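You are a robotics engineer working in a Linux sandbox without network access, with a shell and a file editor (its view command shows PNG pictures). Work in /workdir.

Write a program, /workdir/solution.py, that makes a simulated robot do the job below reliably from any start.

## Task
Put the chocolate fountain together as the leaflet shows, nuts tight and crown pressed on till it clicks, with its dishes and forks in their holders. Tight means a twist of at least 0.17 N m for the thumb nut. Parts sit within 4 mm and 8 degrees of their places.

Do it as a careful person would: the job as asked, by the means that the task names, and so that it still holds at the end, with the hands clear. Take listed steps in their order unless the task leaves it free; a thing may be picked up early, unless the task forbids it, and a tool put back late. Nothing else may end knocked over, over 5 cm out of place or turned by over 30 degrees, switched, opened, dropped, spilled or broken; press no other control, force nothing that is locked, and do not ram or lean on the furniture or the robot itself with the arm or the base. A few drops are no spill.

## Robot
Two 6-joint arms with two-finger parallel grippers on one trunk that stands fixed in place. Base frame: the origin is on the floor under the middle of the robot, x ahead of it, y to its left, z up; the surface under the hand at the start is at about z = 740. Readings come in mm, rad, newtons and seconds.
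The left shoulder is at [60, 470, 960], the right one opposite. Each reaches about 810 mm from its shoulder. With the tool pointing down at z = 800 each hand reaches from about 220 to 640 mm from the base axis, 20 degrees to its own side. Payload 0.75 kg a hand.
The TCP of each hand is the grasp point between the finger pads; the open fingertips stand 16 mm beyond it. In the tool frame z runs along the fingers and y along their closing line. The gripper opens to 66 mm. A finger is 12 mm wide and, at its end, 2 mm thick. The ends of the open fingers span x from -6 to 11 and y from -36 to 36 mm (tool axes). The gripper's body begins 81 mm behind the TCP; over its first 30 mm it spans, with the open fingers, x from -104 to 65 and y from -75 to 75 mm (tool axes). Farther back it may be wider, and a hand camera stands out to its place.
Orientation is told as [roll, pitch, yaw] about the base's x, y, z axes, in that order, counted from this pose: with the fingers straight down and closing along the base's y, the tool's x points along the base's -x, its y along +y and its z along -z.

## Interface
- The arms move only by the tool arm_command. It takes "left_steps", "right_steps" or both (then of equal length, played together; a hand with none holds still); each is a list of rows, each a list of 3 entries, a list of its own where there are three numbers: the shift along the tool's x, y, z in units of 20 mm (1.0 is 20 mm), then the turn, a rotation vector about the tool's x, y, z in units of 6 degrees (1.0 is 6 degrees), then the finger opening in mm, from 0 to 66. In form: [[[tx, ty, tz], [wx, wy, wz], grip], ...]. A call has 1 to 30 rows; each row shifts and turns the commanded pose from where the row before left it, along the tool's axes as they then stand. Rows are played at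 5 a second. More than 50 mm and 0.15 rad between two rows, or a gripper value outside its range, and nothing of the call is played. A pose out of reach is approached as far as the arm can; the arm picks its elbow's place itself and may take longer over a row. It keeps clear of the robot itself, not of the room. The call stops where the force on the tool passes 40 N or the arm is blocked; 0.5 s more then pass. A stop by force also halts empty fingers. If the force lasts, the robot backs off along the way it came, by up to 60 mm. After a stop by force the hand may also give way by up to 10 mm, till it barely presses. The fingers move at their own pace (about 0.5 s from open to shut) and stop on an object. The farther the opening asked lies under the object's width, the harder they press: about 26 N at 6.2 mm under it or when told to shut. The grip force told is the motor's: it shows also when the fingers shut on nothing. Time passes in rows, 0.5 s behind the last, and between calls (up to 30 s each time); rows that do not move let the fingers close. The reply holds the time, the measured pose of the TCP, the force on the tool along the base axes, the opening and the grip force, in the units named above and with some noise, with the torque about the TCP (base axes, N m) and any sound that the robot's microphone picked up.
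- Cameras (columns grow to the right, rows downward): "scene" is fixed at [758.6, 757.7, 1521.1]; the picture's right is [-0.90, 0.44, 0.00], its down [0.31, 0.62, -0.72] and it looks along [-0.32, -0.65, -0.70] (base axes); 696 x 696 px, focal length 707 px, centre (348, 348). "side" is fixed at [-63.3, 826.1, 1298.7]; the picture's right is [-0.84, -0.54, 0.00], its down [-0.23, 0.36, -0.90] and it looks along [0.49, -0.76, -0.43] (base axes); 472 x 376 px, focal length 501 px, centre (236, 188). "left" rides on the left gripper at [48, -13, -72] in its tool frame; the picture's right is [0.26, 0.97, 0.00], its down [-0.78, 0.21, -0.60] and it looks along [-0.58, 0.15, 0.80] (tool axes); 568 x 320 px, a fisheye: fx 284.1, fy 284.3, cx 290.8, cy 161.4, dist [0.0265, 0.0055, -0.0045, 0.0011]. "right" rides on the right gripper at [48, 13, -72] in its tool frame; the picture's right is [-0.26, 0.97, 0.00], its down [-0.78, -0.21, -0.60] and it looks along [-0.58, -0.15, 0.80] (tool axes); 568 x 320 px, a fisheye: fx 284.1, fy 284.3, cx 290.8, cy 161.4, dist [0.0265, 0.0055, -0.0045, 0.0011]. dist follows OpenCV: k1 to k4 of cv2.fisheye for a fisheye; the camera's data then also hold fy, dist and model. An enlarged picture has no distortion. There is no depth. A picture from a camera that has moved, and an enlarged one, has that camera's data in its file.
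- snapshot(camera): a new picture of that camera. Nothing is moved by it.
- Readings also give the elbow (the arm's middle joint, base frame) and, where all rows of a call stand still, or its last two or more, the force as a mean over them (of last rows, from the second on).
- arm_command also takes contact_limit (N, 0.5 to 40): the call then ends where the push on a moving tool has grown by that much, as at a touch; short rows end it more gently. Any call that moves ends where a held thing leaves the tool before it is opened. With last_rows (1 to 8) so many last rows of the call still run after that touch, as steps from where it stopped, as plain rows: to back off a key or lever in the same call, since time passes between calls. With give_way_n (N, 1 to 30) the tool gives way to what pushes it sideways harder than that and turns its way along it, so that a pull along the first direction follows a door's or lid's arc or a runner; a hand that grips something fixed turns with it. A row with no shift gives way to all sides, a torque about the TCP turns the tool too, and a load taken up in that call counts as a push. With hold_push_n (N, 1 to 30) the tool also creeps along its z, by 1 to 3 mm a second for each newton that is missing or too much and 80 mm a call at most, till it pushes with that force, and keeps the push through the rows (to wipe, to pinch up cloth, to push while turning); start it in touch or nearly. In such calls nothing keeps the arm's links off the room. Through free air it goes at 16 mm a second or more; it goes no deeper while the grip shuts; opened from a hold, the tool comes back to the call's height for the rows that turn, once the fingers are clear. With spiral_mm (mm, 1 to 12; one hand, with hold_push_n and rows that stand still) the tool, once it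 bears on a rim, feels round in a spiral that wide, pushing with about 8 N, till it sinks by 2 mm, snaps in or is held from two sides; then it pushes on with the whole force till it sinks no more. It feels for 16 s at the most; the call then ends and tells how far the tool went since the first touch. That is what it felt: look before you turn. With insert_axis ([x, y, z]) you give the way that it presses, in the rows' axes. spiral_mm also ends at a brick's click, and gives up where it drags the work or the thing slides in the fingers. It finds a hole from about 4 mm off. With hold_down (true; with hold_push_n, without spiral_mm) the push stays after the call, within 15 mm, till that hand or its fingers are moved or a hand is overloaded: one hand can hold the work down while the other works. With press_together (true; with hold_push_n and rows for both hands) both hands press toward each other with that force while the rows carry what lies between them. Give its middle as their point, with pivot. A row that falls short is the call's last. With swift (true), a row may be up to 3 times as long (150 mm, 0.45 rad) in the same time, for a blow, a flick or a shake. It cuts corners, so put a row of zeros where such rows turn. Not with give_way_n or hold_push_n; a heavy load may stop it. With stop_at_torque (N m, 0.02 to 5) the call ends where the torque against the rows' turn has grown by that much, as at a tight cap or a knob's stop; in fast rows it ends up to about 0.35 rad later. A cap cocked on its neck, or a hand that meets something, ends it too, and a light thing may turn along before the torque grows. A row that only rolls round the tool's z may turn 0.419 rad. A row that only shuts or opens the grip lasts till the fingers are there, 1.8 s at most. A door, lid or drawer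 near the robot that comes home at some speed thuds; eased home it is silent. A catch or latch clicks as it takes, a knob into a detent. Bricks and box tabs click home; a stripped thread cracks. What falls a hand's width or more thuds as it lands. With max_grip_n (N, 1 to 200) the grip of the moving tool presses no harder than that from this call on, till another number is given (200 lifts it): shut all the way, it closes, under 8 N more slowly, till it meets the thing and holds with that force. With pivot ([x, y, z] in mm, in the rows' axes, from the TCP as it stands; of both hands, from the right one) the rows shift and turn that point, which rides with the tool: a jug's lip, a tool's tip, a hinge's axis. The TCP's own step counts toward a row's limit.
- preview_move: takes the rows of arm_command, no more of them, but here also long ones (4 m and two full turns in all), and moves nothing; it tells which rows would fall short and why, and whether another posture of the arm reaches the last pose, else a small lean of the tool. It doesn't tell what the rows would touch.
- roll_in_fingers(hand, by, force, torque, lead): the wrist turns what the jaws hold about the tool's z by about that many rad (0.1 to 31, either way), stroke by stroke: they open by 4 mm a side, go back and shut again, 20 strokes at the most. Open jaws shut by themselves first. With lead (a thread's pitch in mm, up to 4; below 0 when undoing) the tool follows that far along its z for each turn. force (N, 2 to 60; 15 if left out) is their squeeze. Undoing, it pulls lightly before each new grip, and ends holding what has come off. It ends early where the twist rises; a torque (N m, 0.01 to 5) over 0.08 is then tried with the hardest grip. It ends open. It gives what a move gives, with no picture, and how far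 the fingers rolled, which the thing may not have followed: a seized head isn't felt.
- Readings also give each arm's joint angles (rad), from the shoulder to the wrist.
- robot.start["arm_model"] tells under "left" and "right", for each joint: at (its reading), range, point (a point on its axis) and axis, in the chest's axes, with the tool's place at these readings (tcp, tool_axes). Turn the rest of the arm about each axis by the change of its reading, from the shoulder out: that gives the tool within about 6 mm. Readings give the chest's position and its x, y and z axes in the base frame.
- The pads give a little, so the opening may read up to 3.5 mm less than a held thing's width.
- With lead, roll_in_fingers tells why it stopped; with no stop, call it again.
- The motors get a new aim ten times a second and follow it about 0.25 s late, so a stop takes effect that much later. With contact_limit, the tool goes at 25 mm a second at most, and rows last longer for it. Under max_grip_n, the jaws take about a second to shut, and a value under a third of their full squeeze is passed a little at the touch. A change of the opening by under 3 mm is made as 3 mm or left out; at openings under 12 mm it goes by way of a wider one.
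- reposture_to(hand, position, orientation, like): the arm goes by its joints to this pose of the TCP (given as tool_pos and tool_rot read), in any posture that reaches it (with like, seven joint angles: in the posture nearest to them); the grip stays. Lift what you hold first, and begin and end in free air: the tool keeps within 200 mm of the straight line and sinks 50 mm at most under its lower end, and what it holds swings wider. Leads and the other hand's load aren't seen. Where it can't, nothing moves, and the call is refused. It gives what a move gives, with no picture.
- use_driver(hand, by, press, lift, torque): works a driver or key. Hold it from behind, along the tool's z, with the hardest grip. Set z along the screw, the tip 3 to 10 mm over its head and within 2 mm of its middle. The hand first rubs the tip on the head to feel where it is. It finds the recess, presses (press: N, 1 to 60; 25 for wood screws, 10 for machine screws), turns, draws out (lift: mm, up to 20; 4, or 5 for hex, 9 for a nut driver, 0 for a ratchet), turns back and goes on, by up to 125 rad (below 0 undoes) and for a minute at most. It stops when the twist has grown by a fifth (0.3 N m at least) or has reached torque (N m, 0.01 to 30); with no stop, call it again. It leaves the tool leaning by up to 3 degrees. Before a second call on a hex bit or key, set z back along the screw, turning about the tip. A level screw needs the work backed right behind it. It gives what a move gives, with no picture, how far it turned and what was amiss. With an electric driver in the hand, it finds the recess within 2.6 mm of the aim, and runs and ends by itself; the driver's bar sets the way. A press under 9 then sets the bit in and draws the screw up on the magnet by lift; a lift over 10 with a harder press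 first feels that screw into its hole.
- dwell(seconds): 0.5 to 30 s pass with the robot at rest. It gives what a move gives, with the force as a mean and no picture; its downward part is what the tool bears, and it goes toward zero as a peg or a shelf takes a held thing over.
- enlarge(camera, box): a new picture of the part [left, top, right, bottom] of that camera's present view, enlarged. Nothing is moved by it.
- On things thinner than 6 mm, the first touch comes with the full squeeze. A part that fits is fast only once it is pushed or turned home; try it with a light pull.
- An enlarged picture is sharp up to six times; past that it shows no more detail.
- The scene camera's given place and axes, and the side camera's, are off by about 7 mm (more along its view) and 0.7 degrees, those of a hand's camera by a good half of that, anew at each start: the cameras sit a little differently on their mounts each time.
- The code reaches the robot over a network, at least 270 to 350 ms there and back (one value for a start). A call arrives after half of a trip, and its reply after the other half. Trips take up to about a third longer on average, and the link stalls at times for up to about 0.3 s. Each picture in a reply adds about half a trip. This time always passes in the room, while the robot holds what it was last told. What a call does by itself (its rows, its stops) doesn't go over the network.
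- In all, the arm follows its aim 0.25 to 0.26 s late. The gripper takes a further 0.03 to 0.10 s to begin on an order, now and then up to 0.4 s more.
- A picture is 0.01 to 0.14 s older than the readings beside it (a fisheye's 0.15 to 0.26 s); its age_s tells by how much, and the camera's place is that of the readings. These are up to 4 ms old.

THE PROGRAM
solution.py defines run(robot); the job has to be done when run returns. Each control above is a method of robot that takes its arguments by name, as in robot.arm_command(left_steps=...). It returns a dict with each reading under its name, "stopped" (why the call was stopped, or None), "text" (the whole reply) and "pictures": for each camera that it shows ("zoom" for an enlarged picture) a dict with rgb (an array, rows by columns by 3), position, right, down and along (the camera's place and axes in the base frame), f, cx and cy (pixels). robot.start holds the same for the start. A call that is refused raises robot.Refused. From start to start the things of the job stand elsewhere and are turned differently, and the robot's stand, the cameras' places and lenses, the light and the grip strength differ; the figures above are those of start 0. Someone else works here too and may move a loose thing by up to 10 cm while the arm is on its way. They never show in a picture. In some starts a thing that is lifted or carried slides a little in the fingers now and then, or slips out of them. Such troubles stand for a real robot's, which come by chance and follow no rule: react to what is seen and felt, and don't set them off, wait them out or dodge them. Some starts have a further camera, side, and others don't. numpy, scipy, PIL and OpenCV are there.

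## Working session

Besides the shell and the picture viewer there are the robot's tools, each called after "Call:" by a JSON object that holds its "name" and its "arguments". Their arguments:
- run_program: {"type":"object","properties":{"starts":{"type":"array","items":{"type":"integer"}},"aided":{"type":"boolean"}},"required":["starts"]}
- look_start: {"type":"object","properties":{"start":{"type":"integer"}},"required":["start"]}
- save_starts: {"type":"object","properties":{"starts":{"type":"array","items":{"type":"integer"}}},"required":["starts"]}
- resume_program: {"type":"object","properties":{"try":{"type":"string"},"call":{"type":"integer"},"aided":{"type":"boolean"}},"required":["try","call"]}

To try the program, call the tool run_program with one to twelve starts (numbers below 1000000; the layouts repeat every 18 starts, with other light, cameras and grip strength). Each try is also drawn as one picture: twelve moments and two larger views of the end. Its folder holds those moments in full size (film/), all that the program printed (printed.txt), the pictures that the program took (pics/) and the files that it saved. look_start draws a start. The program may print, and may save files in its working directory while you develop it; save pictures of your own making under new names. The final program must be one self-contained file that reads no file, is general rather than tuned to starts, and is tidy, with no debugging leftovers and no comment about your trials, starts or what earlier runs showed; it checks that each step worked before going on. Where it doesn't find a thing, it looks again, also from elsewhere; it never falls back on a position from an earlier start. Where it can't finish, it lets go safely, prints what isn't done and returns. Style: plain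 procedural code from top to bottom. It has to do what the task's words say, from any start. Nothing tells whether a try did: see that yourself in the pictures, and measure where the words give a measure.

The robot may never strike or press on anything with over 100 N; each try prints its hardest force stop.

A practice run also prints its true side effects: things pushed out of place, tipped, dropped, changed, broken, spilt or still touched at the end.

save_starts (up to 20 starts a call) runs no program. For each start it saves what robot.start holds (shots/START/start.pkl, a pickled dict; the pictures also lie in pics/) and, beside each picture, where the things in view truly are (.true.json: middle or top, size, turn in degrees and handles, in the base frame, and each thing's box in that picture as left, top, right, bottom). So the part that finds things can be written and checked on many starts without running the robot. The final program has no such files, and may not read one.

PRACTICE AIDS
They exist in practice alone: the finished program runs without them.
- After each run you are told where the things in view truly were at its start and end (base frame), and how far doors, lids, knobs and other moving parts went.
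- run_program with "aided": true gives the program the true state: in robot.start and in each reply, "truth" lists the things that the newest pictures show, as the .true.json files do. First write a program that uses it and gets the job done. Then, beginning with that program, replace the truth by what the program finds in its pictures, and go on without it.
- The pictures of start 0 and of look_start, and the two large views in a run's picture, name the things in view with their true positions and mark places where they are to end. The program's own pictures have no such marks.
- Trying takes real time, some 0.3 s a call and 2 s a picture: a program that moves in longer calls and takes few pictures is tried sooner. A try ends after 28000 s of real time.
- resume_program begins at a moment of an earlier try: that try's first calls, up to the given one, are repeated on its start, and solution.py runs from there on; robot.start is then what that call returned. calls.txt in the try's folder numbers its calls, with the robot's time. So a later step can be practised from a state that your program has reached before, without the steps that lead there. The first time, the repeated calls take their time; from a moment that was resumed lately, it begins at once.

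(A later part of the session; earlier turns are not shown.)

```bash
cd /workdir && ls && wc -l src/*.py dev/*.py && cat src/10_math.py src/20_shapes.py
```

```text
G.json
G_out.json
an1.py
build.py
cams0.pkl
cams4.pkl
dev
exp
f1.py
f2.py
f3.py
f4.py
f5.py
f6.py
geo0.py
geo1.py
geo2.py
geo3.py
geo4.py
geo5.py
k1.py
k2.py
k3.py
k4.py
k5.py
k6.py
kin0.pkl
mont.py
off.py
pics
plot.py
runs
shots
show.py
solution.py
src
start0
survey.py
t1.py
t2.py
t3.py
   83 src/10_math.py
  151 src/20_shapes.py
  280 src/30_vision.py
  113 src/40_arms.py
  143 src/45_room.py
  127 src/50_moves.py
  190 src/60_seeing.py
   62 dev/d1.py
   29 dev/d2.py
    6 dev/d3.py
   61 dev/lib.py
 1245 total
import numpy as np
import cv2
from scipy.spatial import ConvexHull
from scipy.spatial.transform import Rotation


# ---------------------------------------------------------------- frames

EX, EY, EZ = np.eye(3)
DOWN = np.diag([-1.0, 1.0, -1.0])
RAD = np.pi / 180
norm = np.linalg.norm


def unit(v):
    return v / np.maximum(norm(v, axis=-1, keepdims=True), 1e-12)


def turn(w):
    return cv2.Rodrigues(np.array(w, float))[0]


def turn_of(R):
    return Rotation.from_matrix(R).as_rotvec()


def frame(p=(0, 0, 0), R=None):
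    M = np.eye(4)
    M[:3, 3] = p
    if R is not None:
        M[:3, :3] = R
    return M


def inverse(M):
    return frame(-M[:3, :3].T @ M[:3, 3], M[:3, :3].T)


def carry(M, P):
    return np.asarray(P, float) @ M[:3, :3].T + M[:3, 3]


def shifted(M, d):
    return frame(M[:3, 3] + d, M[:3, :3])


def turned(M, w, about=None):
    """M turned by the rotation vector w about a point, its own origin by default."""
    c = M[:3, 3] if about is None else np.asarray(about, float)
    R = turn(w)
    return frame(c + R @ (M[:3, 3] - c), R @ M[:3, :3])


def upright(p, yaw=0.0):
    return frame(p, turn(EZ * yaw))


def yaw_of(M):
    return np.arctan2(M[1, 0], M[0, 0])


def lean_of(M):
    return np.arccos(np.clip(M[2, 2], -1, 1))


def wrap(a, period=2 * np.pi):
    return (a + period / 2) % period - period / 2


def swing(a, b):
    """The smallest rotation vector that takes direction a to direction b."""
    c = np.cross(a, b)
    return unit(c) * np.arctan2(norm(c), np.dot(a, b))


def blend(A, B, t):
    w = turn_of(B[:3, :3] @ A[:3, :3].T)
    return frame(A[:3, 3] + t * (B[:3, 3] - A[:3, 3]), turn(t * w) @ A[:3, :3])


def tool_axes(heading, tilt):
    """Fingers tilted up from straight down toward a heading, closing along a level line."""
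    return turn(EZ * heading) @ turn(-EY * tilt) @ DOWN


# ---------------------------------------------------------------- shapes (mm, z up from the foot)

def make_shape(middle, size, rings=(), sides=(), lines=(), cones=(), hulls=(), bulk=()):
    """A shape within size of its middle: edges to look for (rings, outlines of cones, lines), surfaces that hide things
    (cones, convex hulls) and the room it takes up (blocks)."""
    return {"middle": np.array(middle, float), "size": size, "rings": np.array(rings, float).reshape(-1, 4),
            "sides": np.array(sides, float).reshape(-1, 6), "lines": np.array(lines, float).reshape(-1, 2, 3),
            "cones": np.array(cones, float).reshape(-1, 6), "hulls": list(hulls), "bulk": np.array(bulk, float).reshape(-1, 9)}


def block(r, z0, z1, x=0, y=0, half=(0, 0), hollow=-1e4):
    """An upright block: all within r of a rectangle, but for a hollow round its middle. The last number is its yaw."""
    return (x, y, *half, r, hollow, z0, z1, 0)


def lathe(profile, x=0, y=0):
    return [(x, y, *a, *b) for a, b in zip(profile, profile[1:])]


def rings_at(points, x=0, y=0):
    return [(x, y, r, z) for r, z in points]


def outline(corners, z):
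    return [((*corners[i - 1], z), (*corners[i], z)) for i in range(len(corners))]


def hull(points):
    return np.unique(np.round(ConvexHull(np.array(points, float)).equations, 6), axis=0)


def prism(corners, z0, z1):
    return hull([(*p, z) for p in corners for z in (z0, z1)])


def oblong(x0, x1, y0, y1):
    return [(x0, y0), (x1, y0), (x1, y1), (x0, y1)]


def turned_part(profile, rings, sides, bulk):
    r, h = np.max(profile, axis=0)
    return make_shape((0, 0, h / 2), np.hypot(r, h / 2), rings_at([profile[i] for i in rings]),
                      [lathe(profile)[i] for i in sides], cones=lathe(profile), bulk=bulk)


STUDS = [(0, 56), (0, -56)]
RINGS = [(0, 152), (0, -152)]
SOCKETS = [(64, 124), (-64, 124), (64, -124), (-64, -124)]
RACK_HOLES = [(0, 0), (0, 60), (0, 120), (0, 180)]
AUGER_HOLE = (0, -60)
TRAY_TOP, SOCKET_TOP, MOTOR_TOP, STUD_TOP, FLANGE_TOP, TOWER_TOP = 12, 52, 70, 92, 78, 243
MAT_THICKNESS = 12


def base_shape():
    tray = [(sx * 58.2 + 29.3 * np.cos(a), sy * 160.5 + 29.3 * np.sin(a))
            for k, (sx, sy) in enumerate(((1, 1), (-1, 1), (-1, -1), (1, -1)))
            for a in (k + np.linspace(0, 1, 5)) * np.pi / 2]
    rings, sides = rings_at([(79.9, TRAY_TOP), (74.35, 68.45), (8.9, 74.9)]), []
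    cones = lathe([(79.9, TRAY_TOP), (79.9, 52), (74.35, 68.45), (72, MOTOR_TOP), (8.9, MOTOR_TOP), (8.9, 74.9), (0, 74.9)])
    for x, y in STUDS:
        sides += lathe([(2.95, MOTOR_TOP + 2), (2.95, STUD_TOP - 2)], x, y)
        cones += lathe([(2.9, MOTOR_TOP), (2.9, STUD_TOP)], x, y)
    for x, y in RINGS:
        wall = [(26.6, TRAY_TOP), (27.7, 19.8), (28.9, 19.2), (29.4, TRAY_TOP)]
        rings += rings_at(wall, x, y)
        cones += lathe(wall, x, y)
    for x, y in SOCKETS:
        post = [(10.75, TRAY_TOP), (10.75, SOCKET_TOP), (6, SOCKET_TOP), (0, SOCKET_TOP)]
        rings += rings_at(post[:3], x, y)
        sides += lathe(post, x, y)[:1]
        cones += lathe(post, x, y)
    bulk = [block(30, 0, TRAY_TOP, half=(58, 160)), block(80, 0, MOTOR_TOP)] + [block(11, 0, SOCKET_TOP, *p) for p in SOCKETS]
    bulk += [block(29.5, 0, 20, *p) for p in RINGS] + [block(3, 0, STUD_TOP, *p) for p in STUDS]
    return make_shape((0, 0, 30), 205, rings, sides, outline(tray, 11.3), cones, [prism(np.array(tray) * 0.995, 0, 11)], bulk)


def rack_shape():
    bar, stand = oblong(-14.05, 14.05, -25.1, 205.1), oblong(-20.05, 20.05, -80.05, -39.95)
    return make_shape((0, 60, 35), 155, [(x, y, 4.85, 35) for x, y in RACK_HOLES] + [(*AUGER_HOLE, 10.5, 40)],
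                      lines=outline(bar, 35) + outline(stand, 40), hulls=[prism(bar, 0, 35), prism(stand, 0, 40)],
                      bulk=[block(0, 0, 35, 0, 90, (14, 115)), block(0, 0, 40, *AUGER_HOLE, (20, 20))])


def bowl_shape():
    shape = turned_part([(0, 3), (9.55, 3), (80, 3), (92.35, 22), (92.35, 36), (95, 36), (95, 22), (83, 0)], [1, 2, 4, 5], [],
                        [block(95, 0, 36, hollow=91), block(92, 0, 14, hollow=82), block(83, 0, 3)])
    shape["rings"] = np.vstack([shape["rings"], [(x, y, 3.55, 3) for x, y in STUDS]])
    return shape


def tower_shape():
    shape = turned_part([(22, 5), (22, 64.9), (19, 64.9), (19, 100.9), (16, 100.9), (16, 136.9), (13.45, 136.9),
                         (13.45, 170), (11, 170)], [1, 3, 5, 7, 8], [0, 2, 4, 6],
                        [block(22, 0, 5, half=(0, 48)), block(22, 0, 65), block(19, 0, 101), block(16, 0, 137), block(13.5, 0, 170)])
    flange = [(-12, 70), (12, 70), (26, 20), (26, -20), (12, -70), (-12, -70), (-26, -20), (-26, 20)]
    shape["rings"] = np.vstack([shape["rings"], [(x, y, 3.5, 5) for x, y in STUDS]])
    return dict(shape, size=112, lines=np.array(outline(flange, 5), float), hulls=[prism(flange, 0, 5)])


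def tier_shape(skirt, bore):
    return turned_part([(skirt - 0.1, 0), (skirt - 4.05, 9), ((skirt + bore) / 2, 17), (bore + 3.05, 22), (bore + 3.05, 34),
                        (bore, 34)], [0, 3, 4, 5] + [1] * (skirt > 60), [3],
                       [block(skirt, 0, 9), block((skirt + bore) / 2, 0, 17), block(bore + 3, 0, 34)])


def slab(z, x0, x1, y0, y1):
    return [(x, y, z) for x, y in oblong(x0, x1, y0, y1)]


def finger_pieces(opening):
    """Corners of the convex pieces of both fingers, in the tool's frame."""
    root = slab(-36, -22.5, 17.7, 5.5, 26)
    pieces = (slab(TIP[2], -1.2, 8, 0, 2) + root, root + slab(-47, -27, 26, 5.5, 30) + slab(-57, -27, 26, 5.5, 31) + slab(-81, -20, 17, 5.5, 31))
    return [(np.array(p) + EY * opening / 2) * [1, side, 1] for side in (-1, 1) for p in pieces]


def body_pieces(hand):
    """Corners of the gripper's rail, counterweight, camera and neck."""
    y = -13 if hand == "left" else 13
    return [np.array(p, float) for p in (
        slab(-81, -24, 22, -75, 75) + slab(-111, -24, 22, -75, 75) + slab(-111, -36, 36, -20, 20),
        [(x, side * 24, z) for x, z in ((-103, -95), (-62, -113), (-117, -123), (-74, -143)) for side in (-1, 1)],
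        slab(-70, 44, 54, y - 8, y + 8) + slab(-82, 40, 66, y - 13, y + 13) + slab(-94, 48, 62, y - 10, y + 10),
        slab(-111, -45, 22, -27, 27) + slab(-215, -45, 22, -27, 27))]


def fingers_shape(opening):
    outlines = [((-1.16, -0.1, 15.7), (-20.1, 5.1, -30)), ((8.04, -0.1, 15.7), (-1.16, -0.1, 15.7)), ((8.04, 2, 15.7), (16.46, 23.06, -30))]
    return make_shape(TIP, 130, lines=[(np.array(line) + EY * opening / 2) * [1, side, 1] for side in (-1, 1) for line in outlines])


TIP = np.array([3.4, 0, 15.7])
SHAPES = {
    "base": base_shape(),
    "rack": rack_shape(),
    "bowl": bowl_shape(),
    "tower": tower_shape(),
    "nut": turned_part([(3.25, 0), (12.2, 0), (12.2, 14), (3.25, 14)], [0, 1, 2, 3], [1], [block(12.3, 0, 14)]),
    "auger": turned_part([(4.45, 0), (4.45, 148), (6.5, 150), (6.5, 185.5), (0, 185.5)], [3], [0, 2],
                         [block(9, 0, 150), block(6.5, 0, 186)]),
    "large tier": tier_shape(64, 19.5),
    "medium tier": tier_shape(52, 16.5),
    "small tier": tier_shape(40, 14),
    "crown": turned_part([(17.5, 0), (17.5, 35), (21.45, 40), (21.45, 46), (0, 46)], [0, 2, 3], [0, 2], [block(21.5, 0, 46)]),
    "dish": turned_part([(25.4, 1.35), (25.5, 36), (22.85, 36), (0, 36)], [0, 1, 2], [0], [block(25.5, 0, 36)]),
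    "fork": turned_part([(1.75, 0), (1.75, 100), (5.85, 104), (5.85, 157), (0, 157)], [3], [0, 2],
                        [block(2, 0, 100), block(6, 100, 158)]),
}
```

```bash
cd /workdir && cat src/30_vision.py src/40_arms.py
```

```text
# ---------------------------------------------------------------- pictures

def make_view(picture):
    """A picture with its camera's pose and lens, and a smoothed copy for finding edges."""
    axes = np.array([picture["right"], picture["down"], picture["along"]], float).T
    u, _, vt = np.linalg.svd(axes)
    rgb = np.ascontiguousarray(picture["rgb"], np.uint8)
    soft = cv2.GaussianBlur(rgb.astype(np.float32), (0, 0), 0.9)
    return {"rgb": rgb, "soft": 16 * np.sqrt(soft + 12), "pose": frame(picture["position"], u @ vt),
            "f": np.array([picture["f"], picture.get("fy", picture["f"])]),
            "c": np.array([picture["cx"], picture["cy"]]) - 0.5,
            "dist": picture.get("dist") if picture.get("model") == "fisheye" else None, "screens": [], "doubt": 0.12}


def project(view, P):
    Q = (np.asarray(P, float) - view["pose"][:3, 3]) @ view["pose"][:3, :3]
    if view["dist"] is None:
        return Q[..., :2] / np.maximum(Q[..., 2:], 1.0) * view["f"] + view["c"]
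    r = np.maximum(norm(Q[..., :2], axis=-1, keepdims=True), 1e-9)
    a = np.arctan2(r, Q[..., 2:])
    bent = a * np.polyval(np.append(view["dist"][::-1], 1), a * a)
    return Q[..., :2] / r * bent * view["f"] + view["c"]


def sight(view, uv):
    """Directions of the lines of sight through pixels."""
    d = (np.asarray(uv, float) - view["c"]) / view["f"]
    if view["dist"] is not None:
        bent = np.maximum(norm(d, axis=-1, keepdims=True), 1e-9)
        a = bent
        for _ in range(5):
            a = bent / np.polyval(np.append(view["dist"][::-1], 1), a * a)
        d = np.concatenate([d / bent * np.sin(a), np.cos(a)], -1)
    else:
        d = unit(np.concatenate([d, np.ones_like(d[..., :1])], -1))
    return d @ view["pose"][:3, :3].T


def at_height(view, uv, z):
    d, eye = sight(view, uv), view["pose"][:3, 3]
    return eye + d * (z - eye[2]) / np.minimum(d[..., 2:], -1e-3)


def in_picture(view, uv, margin=3):
    h, w = view["rgb"].shape[:2]
    return (uv[..., 0] > margin) & (uv[..., 0] < w - 1 - margin) & (uv[..., 1] > margin) & (uv[..., 1] < h - 1 - margin)


def pixels(image, uv):
    flat = np.asarray(uv, np.float32).reshape(len(uv), -1, 2)
    got = cv2.remap(image, flat[..., 0], flat[..., 1], cv2.INTER_LINEAR, borderMode=cv2.BORDER_REPLICATE)
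    return got.reshape(uv.shape[:-1] + image.shape[2:])


def px_per_mm(view, p):
    return view["f"][0] / norm(np.asarray(p) - view["pose"][:3, 3])


# ---------------------------------------------------------------- what hides what

def hidden_by(shape, P, eye, skin=0.8):
    """Which points a shape hides from an eye, all in the shape's own frame."""
    reach = norm(eye - P, axis=1)
    D = (eye - P) / reach[:, None]
    hidden = np.zeros(len(P), bool)
    cones = shape["cones"]
    if len(cones):
        x, y, r0, z0, r1, z1 = (c[None] for c in cones.T)
        px, py, pz = P[:, :1] - x, P[:, 1:2] - y, P[:, 2:]
        dx, dy, dz = D[:, :1], D[:, 1:2], D[:, 2:]
        flat = np.abs(z1 - z0) < 1e-6
        t = (z0 - pz) / np.where(np.abs(dz) < 1e-9, 1e-9, dz)
        r = np.hypot(px + t * dx, py + t * dy)
        hit = flat & (t > skin) & (t < reach[:, None]) & (r > np.minimum(r0, r1) - 1e-6) & (r < np.maximum(r0, r1))
        k = (r1 - r0) / np.where(flat, 1, z1 - z0)
        here = r0 + k * (pz - z0) - 0.05
        a = dx * dx + dy * dy - (k * dz) ** 2
        a = np.where(np.abs(a) < 1e-9, 1e-9, a)
        b = px * dx + py * dy - here * k * dz
        square = b * b - a * (px * px + py * py - here * here)
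        root = np.sqrt(np.maximum(square, 0))
        for t in ((-b - root) / a, (-b + root) / a):
            z = pz + t * dz
            hit |= ~flat & (square > 0) & (t > skin) & (t < reach[:, None]) & ((z - z0) * (z - z1) < 0)
        hidden |= hit.any(1)
    for planes in shape["hulls"]:
        out, rate = P @ planes[:, :3].T + planes[:, 3] + 0.05, D @ planes[:, :3].T
        t = -out / np.where(np.abs(rate) < 1e-9, 1e-9, rate)
        enter = np.where(rate < 0, t, -1e9).max(1)
        leave = np.where(rate >= 0, t, 1e9).min(1)
        hidden |= (enter < leave) & (leave > skin) & (enter < reach)
    return hidden


def hidden_in(view, P, screens):
    hidden = np.zeros(len(P), bool)
    eye = view["pose"][:3, 3]
    rays = unit(P - eye)
    for shape, pose in screens:
        near = ~hidden & (norm(np.cross(rays, carry(pose, shape["middle"]) - eye), axis=1) < shape["size"])
        if near.any():
            back = inverse(pose)
            hidden[near] = hidden_by(shape, carry(back, P[near]), carry(back, eye))
    return hidden


def edge_points(shape, eye, step):
    """Points along a shape's edges and outlines as seen from an eye, their directions and their edge's number."""
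    P, D, which = [], [], []

    def add(points, directions):
        which.append(np.full(len(points), len(P)))
        P.append(points)
        D.append(np.broadcast_to(directions, points.shape))

    def add_line(a, b):
        n = int(np.clip(norm(b - a) / step, 1, 30))
        add(a + (np.arange(n)[:, None] + 0.5) / n * (b - a), unit(b - a))

    for x, y, r, z in shape["rings"]:
        a = np.linspace(0, 2 * np.pi, int(np.clip(2 * np.pi * r / step, 12, 90)), endpoint=False)
        c, s = np.cos(a), np.sin(a)
        add(np.stack([x + r * c, y + r * s, z + 0 * c], 1), np.stack([-s, c, 0 * c], 1))
    for x, y, r0, z0, r1, z1 in shape["sides"]:
        cos = (r0 + (r1 - r0) / (z1 - z0) * (eye[2] - z0)) / max(np.hypot(eye[0] - x, eye[1] - y), 1e-6)
        for sign in (-1, 1):
            a = np.arctan2(eye[1] - y, eye[0] - x) + sign * np.arccos(np.clip(cos, -1, 1))
            out = np.array([np.cos(a), np.sin(a), 0]) * (abs(cos) < 0.98)
            add_line(np.array([x, y, z0]) + r0 * out, np.array([x, y, z1]) + r1 * out)
    for a, b in shape["lines"]:
        add_line(a, b)
    return np.concatenate(P), np.concatenate(D), np.concatenate(which)


def seen_edges(view, shape, pose, screens=(), spacing=7):
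    """The edge points of a shape at a pose that a view should show: own-frame points, pixels and pixel normals."""
    eye = carry(inverse(pose), view["pose"][:3, 3])
    P, D, which = edge_points(shape, eye, spacing / px_per_mm(view, carry(pose, shape["middle"])))
    W = carry(pose, P)
    uv = project(view, W)
    keep = in_picture(view, uv) & ((W - view["pose"][:3, 3]) @ view["pose"][:3, 2] > 10)
    keep[keep] = ~hidden_by(shape, P[keep], eye)
    keep[keep] = ~hidden_in(view, W[keep], list(screens) + view["screens"])
    along = unit(project(view, W[keep] + 0.2 * D[keep] @ pose[:3, :3].T) - uv[keep])
    return P[keep], uv[keep], along[:, ::-1] * [1, -1], which[keep]


# ---------------------------------------------------------------- fitting a shape to edges

def edge_strength(view, uv, normal, reach, width=2):
    """Strength of the colour change across each point's normal, at whole pixels from -reach to reach."""
    across = np.arange(-reach - 1, reach + 2)[None, :, None, None] * normal[:, None, None]
    along = np.linspace(-width, width, 3)[None, None, :, None] * (normal[:, ::-1] * [1, -1])[:, None, None]
    colours = pixels(view["soft"], uv[:, None, None] + across + along).mean(2)
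    return norm(colours[:, 2:] - colours[:, :-2], axis=2) / 2


def nearest_edges(view, uv, normal, reach):
    """For each point the offset of the likeliest edge along its normal, and how distinct that edge is (0 to 1)."""
    g = edge_strength(view, uv, normal, reach + 1)
    left, mid, right = g[:, :-2], g[:, 1:-1], g[:, 2:]
    offsets = np.arange(-reach, reach + 1)
    distinct = mid ** 2 / (mid ** 2 + 2.5 ** 2) * (mid >= left) * (mid > right)
    best = (distinct * mid ** 0.5 * np.exp(-1.5 * (offsets / reach) ** 2)).argmax(1)
    i = np.arange(len(uv))
    curve = np.minimum(left[i, best] - 2 * mid[i, best] + right[i, best], -1e-6)
    return offsets[best] + np.clip(0.5 * (left[i, best] - right[i, best]) / curve, -0.5, 0.5), distinct[i, best]


def nudged(pose, x, about):
    """The pose after a shift x[:3] and a turn x[3:] about a point."""
    return shifted(turned(pose, x[3:], about), x[:3])


def pixel_rates(view, W, about):
    """How the pixels of points move with a shift and a turn about a point: n x 2 x 6."""
    uv = project(view, W)
    J = np.stack([(project(view, W + 0.05 * e) - uv) / 0.05 for e in np.eye(3)], 2)
    return np.concatenate([J, np.cross((W - about)[:, None], J)], 2)


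def edge_maps(view, tolerance):
    """For eight directions, where the picture has an edge across that direction within some pixels."""
    level = int(np.clip(np.log2(max(tolerance, 1) / 1.5), 0, 2))
    if ("maps", level) not in view:
        image = view["soft"]
        for _ in range(max(level - 1, 0)):
            image = cv2.pyrDown(image)
        gx, gy = cv2.Sobel(image, -1, 1, 0) / 8, cv2.Sobel(image, -1, 0, 1) / 8
        g = [norm(gx * np.float32(np.cos(a)) + gy * np.float32(np.sin(a)), axis=2) for a in np.arange(8) * np.pi / 8]
        maps = []
        for k in range(8):
            own = np.maximum(g[k] - 1.5 * g[k - 4], 0) ** 2
            own = cv2.GaussianBlur(own / (own + 2.5 ** 2), (0, 0), 1.0)
            maps.append(cv2.GaussianBlur(cv2.dilate(own, np.ones((3, 3))), (0, 0), 1.0 + 0.8 * (level > 0)))
        view["maps", level] = np.stack(maps)
    return view["maps", level], 2 ** max(level - 1, 0)


def vote(view, shape, pose, moves, about, grain, screens=(), most=260):
    """How well the shape's edges meet the picture's after each of many small moves; grain (mm) is their spacing."""
    P, uv, normal, _ = seen_edges(view, shape, pose, screens)
    if len(P) < 8:
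        return np.zeros(len(moves))
    some = slice(None, None, int(np.ceil(len(P) / most)))
    P, uv, normal = P[some], uv[some], normal[some]
    maps, shrink = edge_maps(view, grain * px_per_mm(view, carry(pose, shape["middle"])))
    J = pixel_rates(view, carry(pose, P), about).astype(np.float32)
    direction = np.round(np.arctan2(normal[:, 1], normal[:, 0]) * 8 / np.pi).astype(int) % 8
    col, row = (np.clip(((uv[:, k:k + 1] + J[:, k] @ moves.T.astype(np.float32)) / shrink + 0.5).astype(np.int32),
                        0, maps.shape[2 - k] - 1) for k in (0, 1))
    return maps[direction[:, None], row, col].mean(0)


def move_grid(*axes):
    """All sums of multiples of some moves; each axis is (move as six numbers, extent, step)."""
    ticks = [np.arange(-int(np.ceil(extent / step)), int(np.ceil(extent / step)) + 1) * step for _, extent, step in axes]
    return np.stack(np.meshgrid(*ticks, indexing="ij"), -1).reshape(-1, len(axes)) @ np.array([a[0] for a in axes])


def as_shift(d):
    return np.append(d, np.zeros(3))


def as_turn(w):
    return np.append(np.zeros(3), w)


def best_moves(moves, scores, count, apart, lever):
    """The best-scoring moves that differ from each other; lever (mm) weighs turns against shifts."""
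    scores, weights, found = scores.copy(), np.repeat([1.0, lever], 3), []
    while len(found) < count and scores.max() > 0:
        found.append(moves[scores.argmax()])
        scores[norm((moves - found[-1]) * weights, axis=1) < apart] = 0
    return found


def fit(parts, pose, views, spread, about=None, reaches=(3, 2, 1.2, 0.8, 0.6), screens=(), prior=None):
    """Fit a rigid group of shapes, given as (shape, pose within the group), to the edges in some views.

    spread is how far the pose may be from the prior (three shifts, three turns about a point). Gives the pose, the share
    of edge points that were found, their number, and the remaining uncertainty as a covariance."""
    prior = pose if prior is None else prior
    anchor = parts[0][0]["middle"] if about is None else carry(inverse(pose), about)
    stiffness = np.diag(1 / np.array(spread, float) ** 2)
    found, count, H = 0.0, 0, stiffness
    for reach in reaches:
        about = carry(pose, anchor)
        rows = []
        for view in views:
            own = []
            for k, (shape, within) in enumerate(parts):
                others = [(s, pose @ M) for i, (s, M) in enumerate(parts) if i != k]
                P, uv, normal, _ = seen_edges(view, shape, pose @ within, others + list(screens))
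                if len(P):
                    W = carry(pose @ within, P)
                    scale = view["f"][0] / norm(W - view["pose"][:3, 3], axis=1)
                    span = max(2, int(round(reach * np.median(scale))))
                    offset, distinct = nearest_edges(view, uv, normal, span)
                    J = np.einsum("ni,nij->nj", normal, pixel_rates(view, W, about))
                    own.append(np.column_stack([J, offset, distinct, 0 * offset + max(0.6, span / 3), np.hypot(0.4, view["doubt"] * scale)]))
            if own:
                own = np.vstack(own)
                own[:, 9] *= np.sqrt(1 + len(own) / 10)
                rows.append(own)
        if not rows:
            return {"pose": pose, "found": 0.0, "count": 0, "cov": np.linalg.inv(stiffness)}
        rows = np.vstack(rows)
        J, (offset, distinct, slack, noise) = rows[:, :6], rows[:, 6:].T
        home = np.append(carry(prior, anchor) - about, turn_of(prior[:3, :3] @ pose[:3, :3].T))
        x = np.zeros(6)
        for wide in (2.0, 1.0, 1.0):
            weight = distinct / (1 + ((offset - J @ x) / (wide * slack)) ** 2) ** 2 / noise ** 2
            H = J.T @ (J * weight[:, None]) + stiffness
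            x = np.linalg.solve(H, J.T @ (weight * offset) + stiffness @ home)
        pose = nudged(pose, x, about)
        found, count = np.mean(distinct / (1 + ((offset - J @ x) / (1.5 * slack)) ** 4)), len(rows)
    return {"pose": pose, "found": found, "count": count, "cov": np.linalg.inv(H)}


# ---------------------------------------------------------------- the arms' geometry

HANDS = ("left", "right")
OTHER = {"left": "right", "right": "left"}
SIDE = {"left": 1, "right": -1}
SHOULDER = {hand: np.array([60.0, 470 * SIDE[hand], 960]) for hand in HANDS}
UPPER_ARM, FOREARM, HAND_LENGTH, KINK = 305.9, 300.1, 199.45, 0.196
JOINT_RANGE = np.array([[-1.6, -1.7, 0.55, -2.85, 0.28, -2.85], [1.6, 1.15, 2.85, 2.85, 2.05, 2.85]])
ERROR_SPREAD = np.array([12, 12, 5, 0.005, 0.005, 0.02] + [0.005, 0.006, 0.006, 0.035, 0.035, 0.035]
                        + [0.0007, 0.001, 0.008, 0.008] + [0.4, 0.4, 0.4, 0.008, 0.008, 0.008])

arms = {}


def links(hand, q):
    """Points on the six joints' axes, those axes, and the tool's pose."""
    waist = turn(EZ * q[0])
    fore = waist @ turn(EY * (q[1] + q[2]))
    rolled = fore @ turn(EZ * q[3])
    R = rolled @ turn(EY * q[4]) @ turn(EZ * q[5])
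    elbow = SHOULDER[hand] + waist @ turn(EY * (q[1] + KINK))[:, 2] * UPPER_ARM
    wrist = elbow + fore[:, 2] * FOREARM
    return (np.array([SHOULDER[hand], SHOULDER[hand], elbow, wrist, wrist, wrist]),
            np.array([EZ, waist[:, 1], waist[:, 1], fore[:, 2], rolled[:, 1], R[:, 2]]), frame(wrist + R[:, 2] * HAND_LENGTH, R))


def joint_rates(hand, q, about):
    """Shift of a point on the hand and the hand's turn per radian of each joint: 6 x 6."""
    points, axes, _ = links(hand, q)
    return np.vstack([np.cross(axes, about - points).T, axes.T])


def wrist_angles(q, R):
    W = (turn(EZ * q[0]) @ turn(EY * (q[1] + q[2]))).T @ R
    return np.array([np.arctan2(W[1, 2], W[0, 2]), np.arccos(np.clip(W[2, 2], -1, 1)), np.arctan2(W[2, 1], -W[2, 0])])


def motor_angles(hand, M):
    """The joint angles for a tool pose as the motors read it; out of reach the arm is stretched toward it."""
    w = M[:3, 3] - M[:3, 2] * HAND_LENGTH - SHOULDER[hand]
    d, slope = norm(w), np.arctan2(np.hypot(w[0], w[1]), w[2])
    upper = slope - np.arccos(np.clip((UPPER_ARM ** 2 + d * d - FOREARM ** 2) / (2 * UPPER_ARM * d), -1, 1))
    fore = slope + np.arccos(np.clip((FOREARM ** 2 + d * d - UPPER_ARM ** 2) / (2 * FOREARM * d), -1, 1))
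    q = np.array([np.arctan2(w[1], w[0]), upper - KINK, fore - upper + KINK])
    return np.append(q, wrist_angles(q, M[:3, :3]))


def within_range(q):
    return np.min(np.minimum(q - JOINT_RANGE[0], JOINT_RANGE[1] - q))


def gravity_torques(hand, q):
    """Roughly what the arm's weight puts on each joint, in N m."""
    points, axes, M = links(hand, q)
    loads = ((1, 8, (points[1] + points[2]) / 2), (2, 7, (points[2] + points[3]) / 2), (5, 10, carry(M, (-12, 0, -115))))
    return sum(-weight * np.cross(axes, p - points)[:, 2] * (np.arange(6) <= last) for last, weight, p in loads) / 1000


def joint_errors(hand, q):
    """How the joints' offsets and their sag under weight add to what the motors read: 6 x 10."""
    return np.hstack([np.eye(6), np.diag(gravity_torques(hand, q))[:, 1:5]])


def stand_of(hand):
    arm = arms[hand]
    return nudged(arm["stand"], arm["errors"][:6], np.zeros(3))


def true_angles(hand, q):
    return q + joint_errors(hand, q) @ arms[hand]["errors"][6:16]


def true_pose(hand, q):
    """Where the tool truly is, in the fountain's frame, when the motors read q."""
    return stand_of(hand) @ links(hand, true_angles(hand, q))[2]


def angles_for(hand, M):
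    """What the motors must read for the tool to be at a pose in the fountain's frame."""
    true = motor_angles(hand, inverse(stand_of(hand)) @ M)
    q = 2 * true - true_angles(hand, true)
    return q + true - true_angles(hand, q)


def tool_pose(hand):
    return true_pose(hand, arms[hand]["q"])


def mount_of(hand):
    arm = arms[hand]
    return nudged(arm["mount"], arm["errors"][16:], TIP)


def learn_errors(hand, q, camera, about, cov):
    """Take into the arm's errors that its camera was found at a pose, within cov of a shift and a turn about a point."""
    arm = arms[hand]
    stand, tool = stand_of(hand), true_pose(hand, q)
    expected = tool @ mount_of(hand)
    move = camera @ inverse(expected)
    miss = np.append(carry(move, about) - about, turn_of(move[:3, :3]))

    def rigid(R, centre):
        return np.block([[R, np.cross(R.T, about - centre).T], [np.zeros((3, 3)), R]])

    joints = np.kron(np.eye(2), stand[:3, :3]) @ joint_rates(hand, true_angles(hand, q), carry(inverse(stand), about))
    H = np.hstack([rigid(np.eye(3), np.zeros(3)), joints @ joint_errors(hand, q), rigid(tool[:3, :3], carry(tool, TIP))])
    play = joints * [0.0005, 0.001, 0.001, 0.003, 0.003, 0.003]
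    S = H @ arm["cov"] @ H.T + cov + play @ play.T
    gain = arm["cov"] @ H.T @ np.linalg.inv(S)
    arm["errors"] = arm["errors"] + gain @ miss
    arm["cov"] = arm["cov"] - gain @ S @ gain.T
```

```bash
cd /workdir && cat src/45_room.py src/50_moves.py
```

```text
# ---------------------------------------------------------------- room to move in

things = []
SCENERY = np.array([block(0, -100, 0, -20, 0, (194, 489)), block(0, -100, -MAT_THICKNESS, 150, 0, (405, 1500)),
                    block(0, -20, 330, 330, -320, (112, 220)), block(0, -100, 900, 0, -900, (900, 150))])


def surface_points(pieces, step=9):
    points = []
    for corners in pieces:
        for a, b, c in corners[ConvexHull(corners).simplices]:
            n = int(max(norm(b - a), norm(c - a), norm(c - b)) / step * 2) + 1
            points += [a + (b - a) * i / n + (c - a) * j / n for i in range(n + 1) for j in range(n + 1 - i)]
    points = np.vstack(list(pieces) + [points])
    return np.vstack(list(pieces) + [points[np.unique(np.round(points / step), axis=0, return_index=True)[1]]])


FINGER_POINTS = surface_points(finger_pieces(1e-3), 6)
BODY_POINTS = {hand: surface_points(body_pieces(hand), 13) for hand in HANDS}


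def hand_points(hand, opening):
    return np.vstack([FINGER_POINTS + np.sign(FINGER_POINTS[:, 1:2]) * EY * opening / 2, BODY_POINTS[hand]])


def thing_points(thing):
    """Points on the outside of a thing, in its own frame."""
    a = np.arange(20)[:, None] * np.pi / 10
    around = np.hstack([np.cos(a), np.sin(a)])
    return np.vstack([np.column_stack([around * r + np.sign(around) * (hx, hy) + (x, y), z + 0 * a])
                      for x, y, hx, hy, r, _, z0, z1, _ in SHAPES[thing["name"]]["bulk"]
                      for z in np.linspace(z0, z1, int((z1 - z0) / 25) + 2)])


def bulk_of(thing, pose=None):
    pose = thing["pose"] if pose is None else pose
    bulk = SHAPES[thing["name"]]["bulk"].copy()
    if lean_of(pose) > 15 * RAD:
        return np.array([block(r + hy, p[2] - r - hy, p[2] + r, *p[:2]) for x, y, _, hy, r, _, z0, z1, _ in bulk
                         for p in carry(pose, [(x, y, z) for z in np.linspace(z0, z1, int((z1 - z0) / 10) + 2)])])
    middles = carry(pose, np.column_stack([bulk[:, :2], bulk[:, 7]]))
    bulk[:, :2], bulk[:, 8] = middles[:, :2], yaw_of(pose)
    bulk[:, 6:8] += middles[:, 2:] - bulk[:, 7:8]
    return bulk


def arm_line(hand, q):
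    """Points along the upper arm and the forearm."""
    points = carry(stand_of(hand), links(hand, q)[0][1:4])
    return np.vstack([np.linspace(points[0], points[1], 6)[2:], np.linspace(points[1], points[2], 9)[1:]])


def obstacles(hand, skip=(), other_arm=True):
    """The blocks that a hand has to keep clear of."""
    blocks = [SCENERY] + [bulk_of(t) for t in things if not any(t is s for s in list(skip) + [arms[hand]["holds"]])]
    if other_arm:
        other = OTHER[hand]
        balls = [(p, 55) for p in arm_line(other, arms[other]["q"])]
        balls += [(carry(tool_pose(other), p), r) for p, r in (((0, 0, -25), 55), ((0, -40, -96), 55), ((0, 40, -96), 55),
                                                               ((-85, 0, -118), 50), ((50, 0, -82), 30), ((-10, 0, -160), 55))]
        blocks.append([block(r, p[2] - r, p[2] + r, *p[:2]) for p, r in balls])
    return np.vstack(blocks)


def distances(P, blocks):
    """From each point to each block; below zero inside."""
    x, y, hx, hy, r, hollow, z0, z1, yaw = blocks.T
    dx, dy, z = P[:, :1] - x, P[:, 1:2] - y, P[:, 2:]
    u, v = np.abs(dx * np.cos(yaw) + dy * np.sin(yaw)) - hx, np.abs(dy * np.cos(yaw) - dx * np.sin(yaw)) - hy
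    d = np.hypot(np.maximum(u, 0), np.maximum(v, 0)) + np.minimum(np.maximum(u, v), 0)
    side, up = np.maximum(d - r, hollow - d), np.maximum(z - z1, z0 - z)
    return np.hypot(np.maximum(side, 0), np.maximum(up, 0)) + np.minimum(np.maximum(side, up), 0)


def gap(P, blocks, most=60):
    """The least distance between some points and some blocks, up to most."""
    middle = (P.min(0) + P.max(0)) / 2
    near = distances(middle[None], blocks)[0] < norm(P - middle, axis=1).max() + most
    return min(most, distances(P, blocks[near]).min()) if near.any() else most


def clearance(hand, q, points, blocks):
    """How far the arm, with some points that ride on its tool, is from the blocks."""
    return min(gap(carry(true_pose(hand, q), points), blocks), gap(arm_line(hand, q), blocks, 100) - 40)


def leg(hand, a, b, level):
    """Joint angles from a to b: straight through the joints, or so that a held thing only turns about the vertical."""
    count = int(np.max(np.abs(b - a) * [20, 20, 15, 8, 9, 8])) + 1
    path = np.linspace(a, b, count + 1)
    if not level:
        return path[1:]
    A, B = links(hand, a)[2], links(hand, b)[2]
    heading = yaw_of(B @ inverse(A))
    for angle in (heading, heading - np.sign(heading) * 2 * np.pi):
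        count = max(count, int(abs(angle) * 9) + 1)
        path, tipped = np.linspace(a, b, count + 1), turned(B, -EZ * angle)
        for q, t in zip(path, np.linspace(0, 1, count + 1)):
            q[3:] = wrist_angles(q, turn(EZ * angle * t) @ blend(A, tipped, t)[:3, :3])
        if path[:, 4].min() > 0.2 and np.abs(path[:, 3:]).max() < 2.95 and np.abs(np.diff(path, axis=0)).max() < 0.5:
            return path[1:]
    return None


def drawn_back(hand, q, up, back):
    """The same attitude with the wrist raised and drawn toward the shoulder."""
    M = links(hand, q)[2]
    wrist = M[:3, 3] - M[:3, 2] * HAND_LENGTH - SHOULDER[hand]
    height = min(wrist[2] + up, 400)
    out = np.clip(norm(wrist[:2]) - back, 200, np.sqrt(580 ** 2 - height ** 2))
    return motor_angles(hand, shifted(M, np.append(unit(wrist[:2]) * out, height) - wrist))


def route(hand, start, goal, points, blocks, level):
    """A path of joint angles that keeps clear of the blocks, or None."""
    ends = [(true_pose(hand, q)[:3, 3], clearance(hand, q, points, blocks) - 3) for q in (start, goal)]
    known = {}

    def free(q):
        p = true_pose(hand, q)[:3, 3]
        return clearance(hand, q, points, blocks) > min([28] + [room + 0.15 * norm(p - end) for end, room in ends])

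    def clear_leg(a, b):
        key = a.tobytes() + b.tobytes()
        if key not in known:
            path = leg(hand, a, b, level)
            known[key] = path if path is not None and all(free(q) for q in path[::-1]) else None
        return known[key]

    def ways_out(q):
        detours = [drawn_back(hand, q, up, back) for up in (0, 70, 150, 260) for back in (0, 90, 200) if up or back]
        return [q] + [d for d in detours if within_range(d) > -0.05]

    def length(stops):
        return sum(norm((b - a) * [2, 2, 1.5, 0.5, 0.7, 0.4]) for a, b in zip(stops, stops[1:]))

    for stops in sorted(([start, a, b, goal] for a in ways_out(start) for b in ways_out(goal)), key=length):
        legs = [(a, b) for a, b in zip(stops, stops[1:]) if a is not b]
        if all(clear_leg(*pair) is not None for pair in legs[:1] + legs[:0:-1]):
            return np.vstack([clear_leg(*pair) for pair in legs])
    return None


# ---------------------------------------------------------------- moving

class Trouble(Exception):
    """A step did not work out."""


link = {}
PARKED = {hand: np.array([0.25 * SIDE[hand], -0.45, 1.85, 0, 1.5, 0]) for hand in HANDS}


def read(reply):
    for hand, arm in arms.items():
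        roll, pitch, yaw = reply[hand + "_tool_rot"]
        arm["q"] = motor_angles(hand, frame(reply[hand + "_tool_pos"], turn(EZ * yaw) @ turn(EY * pitch) @ turn(EX * roll) @ DOWN))
        arm["width"] = reply[hand + "_width"]
        if arm["holds"] is not None:
            arm["holds"]["pose"] = tool_pose(hand) @ arm["holds"]["in hand"]
    link["reply"] = reply
    return reply


def reposture(hand, q):
    """Go by the joints to an aim that is then known exactly."""
    M = links(hand, q)[2]
    angles = Rotation.from_matrix(M[:3, :3] @ DOWN).as_euler("xyz")
    read(link["robot"].reposture_to(hand=hand, position=M[:3, 3].tolist(), orientation=angles.tolist()))
    arms[hand]["aim"] = q


def send(hand, aims, grips=None, **options):
    """Play a row for each aim, given as motor angles; rows that are too long are split."""
    arm = arms[hand]
    grips = np.broadcast_to(arm["grip"] if grips is None else np.clip(grips, 0, 66), len(aims))
    rows, here = [], links(hand, arm["aim"])[2]
    for q, grip in zip(aims, grips):
        goal, start = links(hand, q)[2], here
        step = inverse(start) @ goal
        count = int(max(norm(step[:3, 3]) / 49, norm(turn_of(step[:3, :3])) / 0.147)) + 1
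        for k in range(count):
            there = blend(start, goal, (k + 1) / count)
            step, here = inverse(here) @ there, there
            rows.append([(step[:3, 3] / 20).tolist(), (turn_of(step[:3, :3]) / (6 * RAD)).tolist(), float(grip)])
    arm["aim"], arm["grip"] = np.array(aims[-1]), grips[-1]
    for k in range(0, len(rows), 30):
        reply = read(link["robot"].arm_command(**{hand + "_steps": rows[k:k + 30]}, **options))
        if reply["stopped"]:
            reposture(hand, arm["q"] + lag(hand, arm["q"], 0))
            raise Trouble("the %s arm was stopped: %s" % (hand, reply["stopped"]))
    return reply


def lag(hand, q, way):
    """How far the aim must lead each joint against sag and friction when it turns one way (1), the other (-1) or rests."""
    arm = arms[hand]
    load = np.ones(6)
    load[1] = 0.1 + 0.9 * gravity_torques(hand, q)[1] / 8
    return (arm["sag"] + way * arm["rub"]) * load


def follow(hand, path, grip=None, free=True, **options):
    """Make the joints pass through a path and rest at its end. A free move also teaches their sag and friction."""
    arm = arms[hand]
    ways = np.clip(np.diff(np.vstack([arm["q"], path]), axis=0) / [0.0006, 0.0012, 0.0015, 0.002, 0.002, 0.002], -1, 1)
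    aims = [q + lag(hand, q, way) for q, way in zip(path, ways)]
    reply = send(hand, aims + [aims[-1], path[-1] + lag(hand, path[-1], 0)], grip, **options)
    miss = np.clip(path[-1] - arm["q"], -0.012, 0.012)
    if free:
        moving = np.abs(ways[-1]) > 0.99
        arm["sag"] += miss * np.where(moving, 0.4, [0.4, 0, 0.3, 0.4, 0.4, 0.4])
        arm["rub"][1:3] = np.maximum(arm["rub"] + 0.4 * miss * ways[-1] * moving, 0.003)[1:3]
    return reply


def miss_of(hand, M, point):
    """How far a point that rides on the tool is from where it would be with the tool at M, and by what angle."""
    here = tool_pose(hand)
    return carry(here, point) - carry(M, point), norm(turn_of(here[:3, :3] @ M[:3, :3].T))


def settle(hand, M, slack=0.7, point=TIP, tries=5):
    """Correct the arm's trailing until the tool is at a pose."""
    q = angles_for(hand, M)
    for _ in range(tries):
        off, angle = miss_of(hand, M, point)
        if norm(off * [1, 1, 0.6]) < slack and angle < slack * 0.6 * RAD:
            break
        follow(hand, [q])


def straight(hand, M, step=12.0, start=None):
    """The joint angles along a straight line of the tool, slowing at its end."""
    start = tool_pose(hand) if start is None else start
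    count = int(max(norm(M[:3, 3] - start[:3, 3]), 200 * norm(turn_of(M[:3, :3] @ start[:3, :3].T))) / step) + 1
    return [angles_for(hand, blend(start, M, t)) for t in list((np.arange(count) + 0.7) / count) + [1]]


def glide(hand, M, step=12.0, grip=None, free=True):
    return follow(hand, straight(hand, M, step), grip, free)


def riding_points(hand, opening=None):
    arm = arms[hand]
    points = hand_points(hand, arm["width"] if opening is None else opening)
    return points if arm["holds"] is None else np.vstack([points, carry(arm["holds"]["in hand"], thing_points(arm["holds"]))])


def travel(hand, q, grip=None):
    """Go to some joint angles on a free route, with a held thing kept level."""
    arm = arms[hand]
    points = riding_points(hand, max(arm["width"], grip or 0))
    path = route(hand, arm["q"], q, points, obstacles(hand), arm["holds"] is not None)
    if path is None and norm(arms[OTHER[hand]]["q"] - PARKED[OTHER[hand]]) > 0.2 and arms[OTHER[hand]]["holds"] is None:
        travel(OTHER[hand], PARKED[OTHER[hand]])
        return travel(hand, q, grip)
    if path is None:
        raise Trouble("there is no free way for the %s arm" % hand)
    path = np.vstack([arm["q"], path])
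    eased = [0.7 * path[0] + 0.3 * path[1]] + list(path[1:-1]) + [0.3 * path[-2] + 0.7 * path[-1], 0.07 * path[-2] + 0.93 * path[-1], q]
    follow(hand, eased, grip)


def grip_at(hand, opening, force=200):
    """Move only the fingers; gives the width at which they come to rest."""
    send(hand, [arms[hand]["aim"]], opening, max_grip_n=force)
    return arms[hand]["width"]
```

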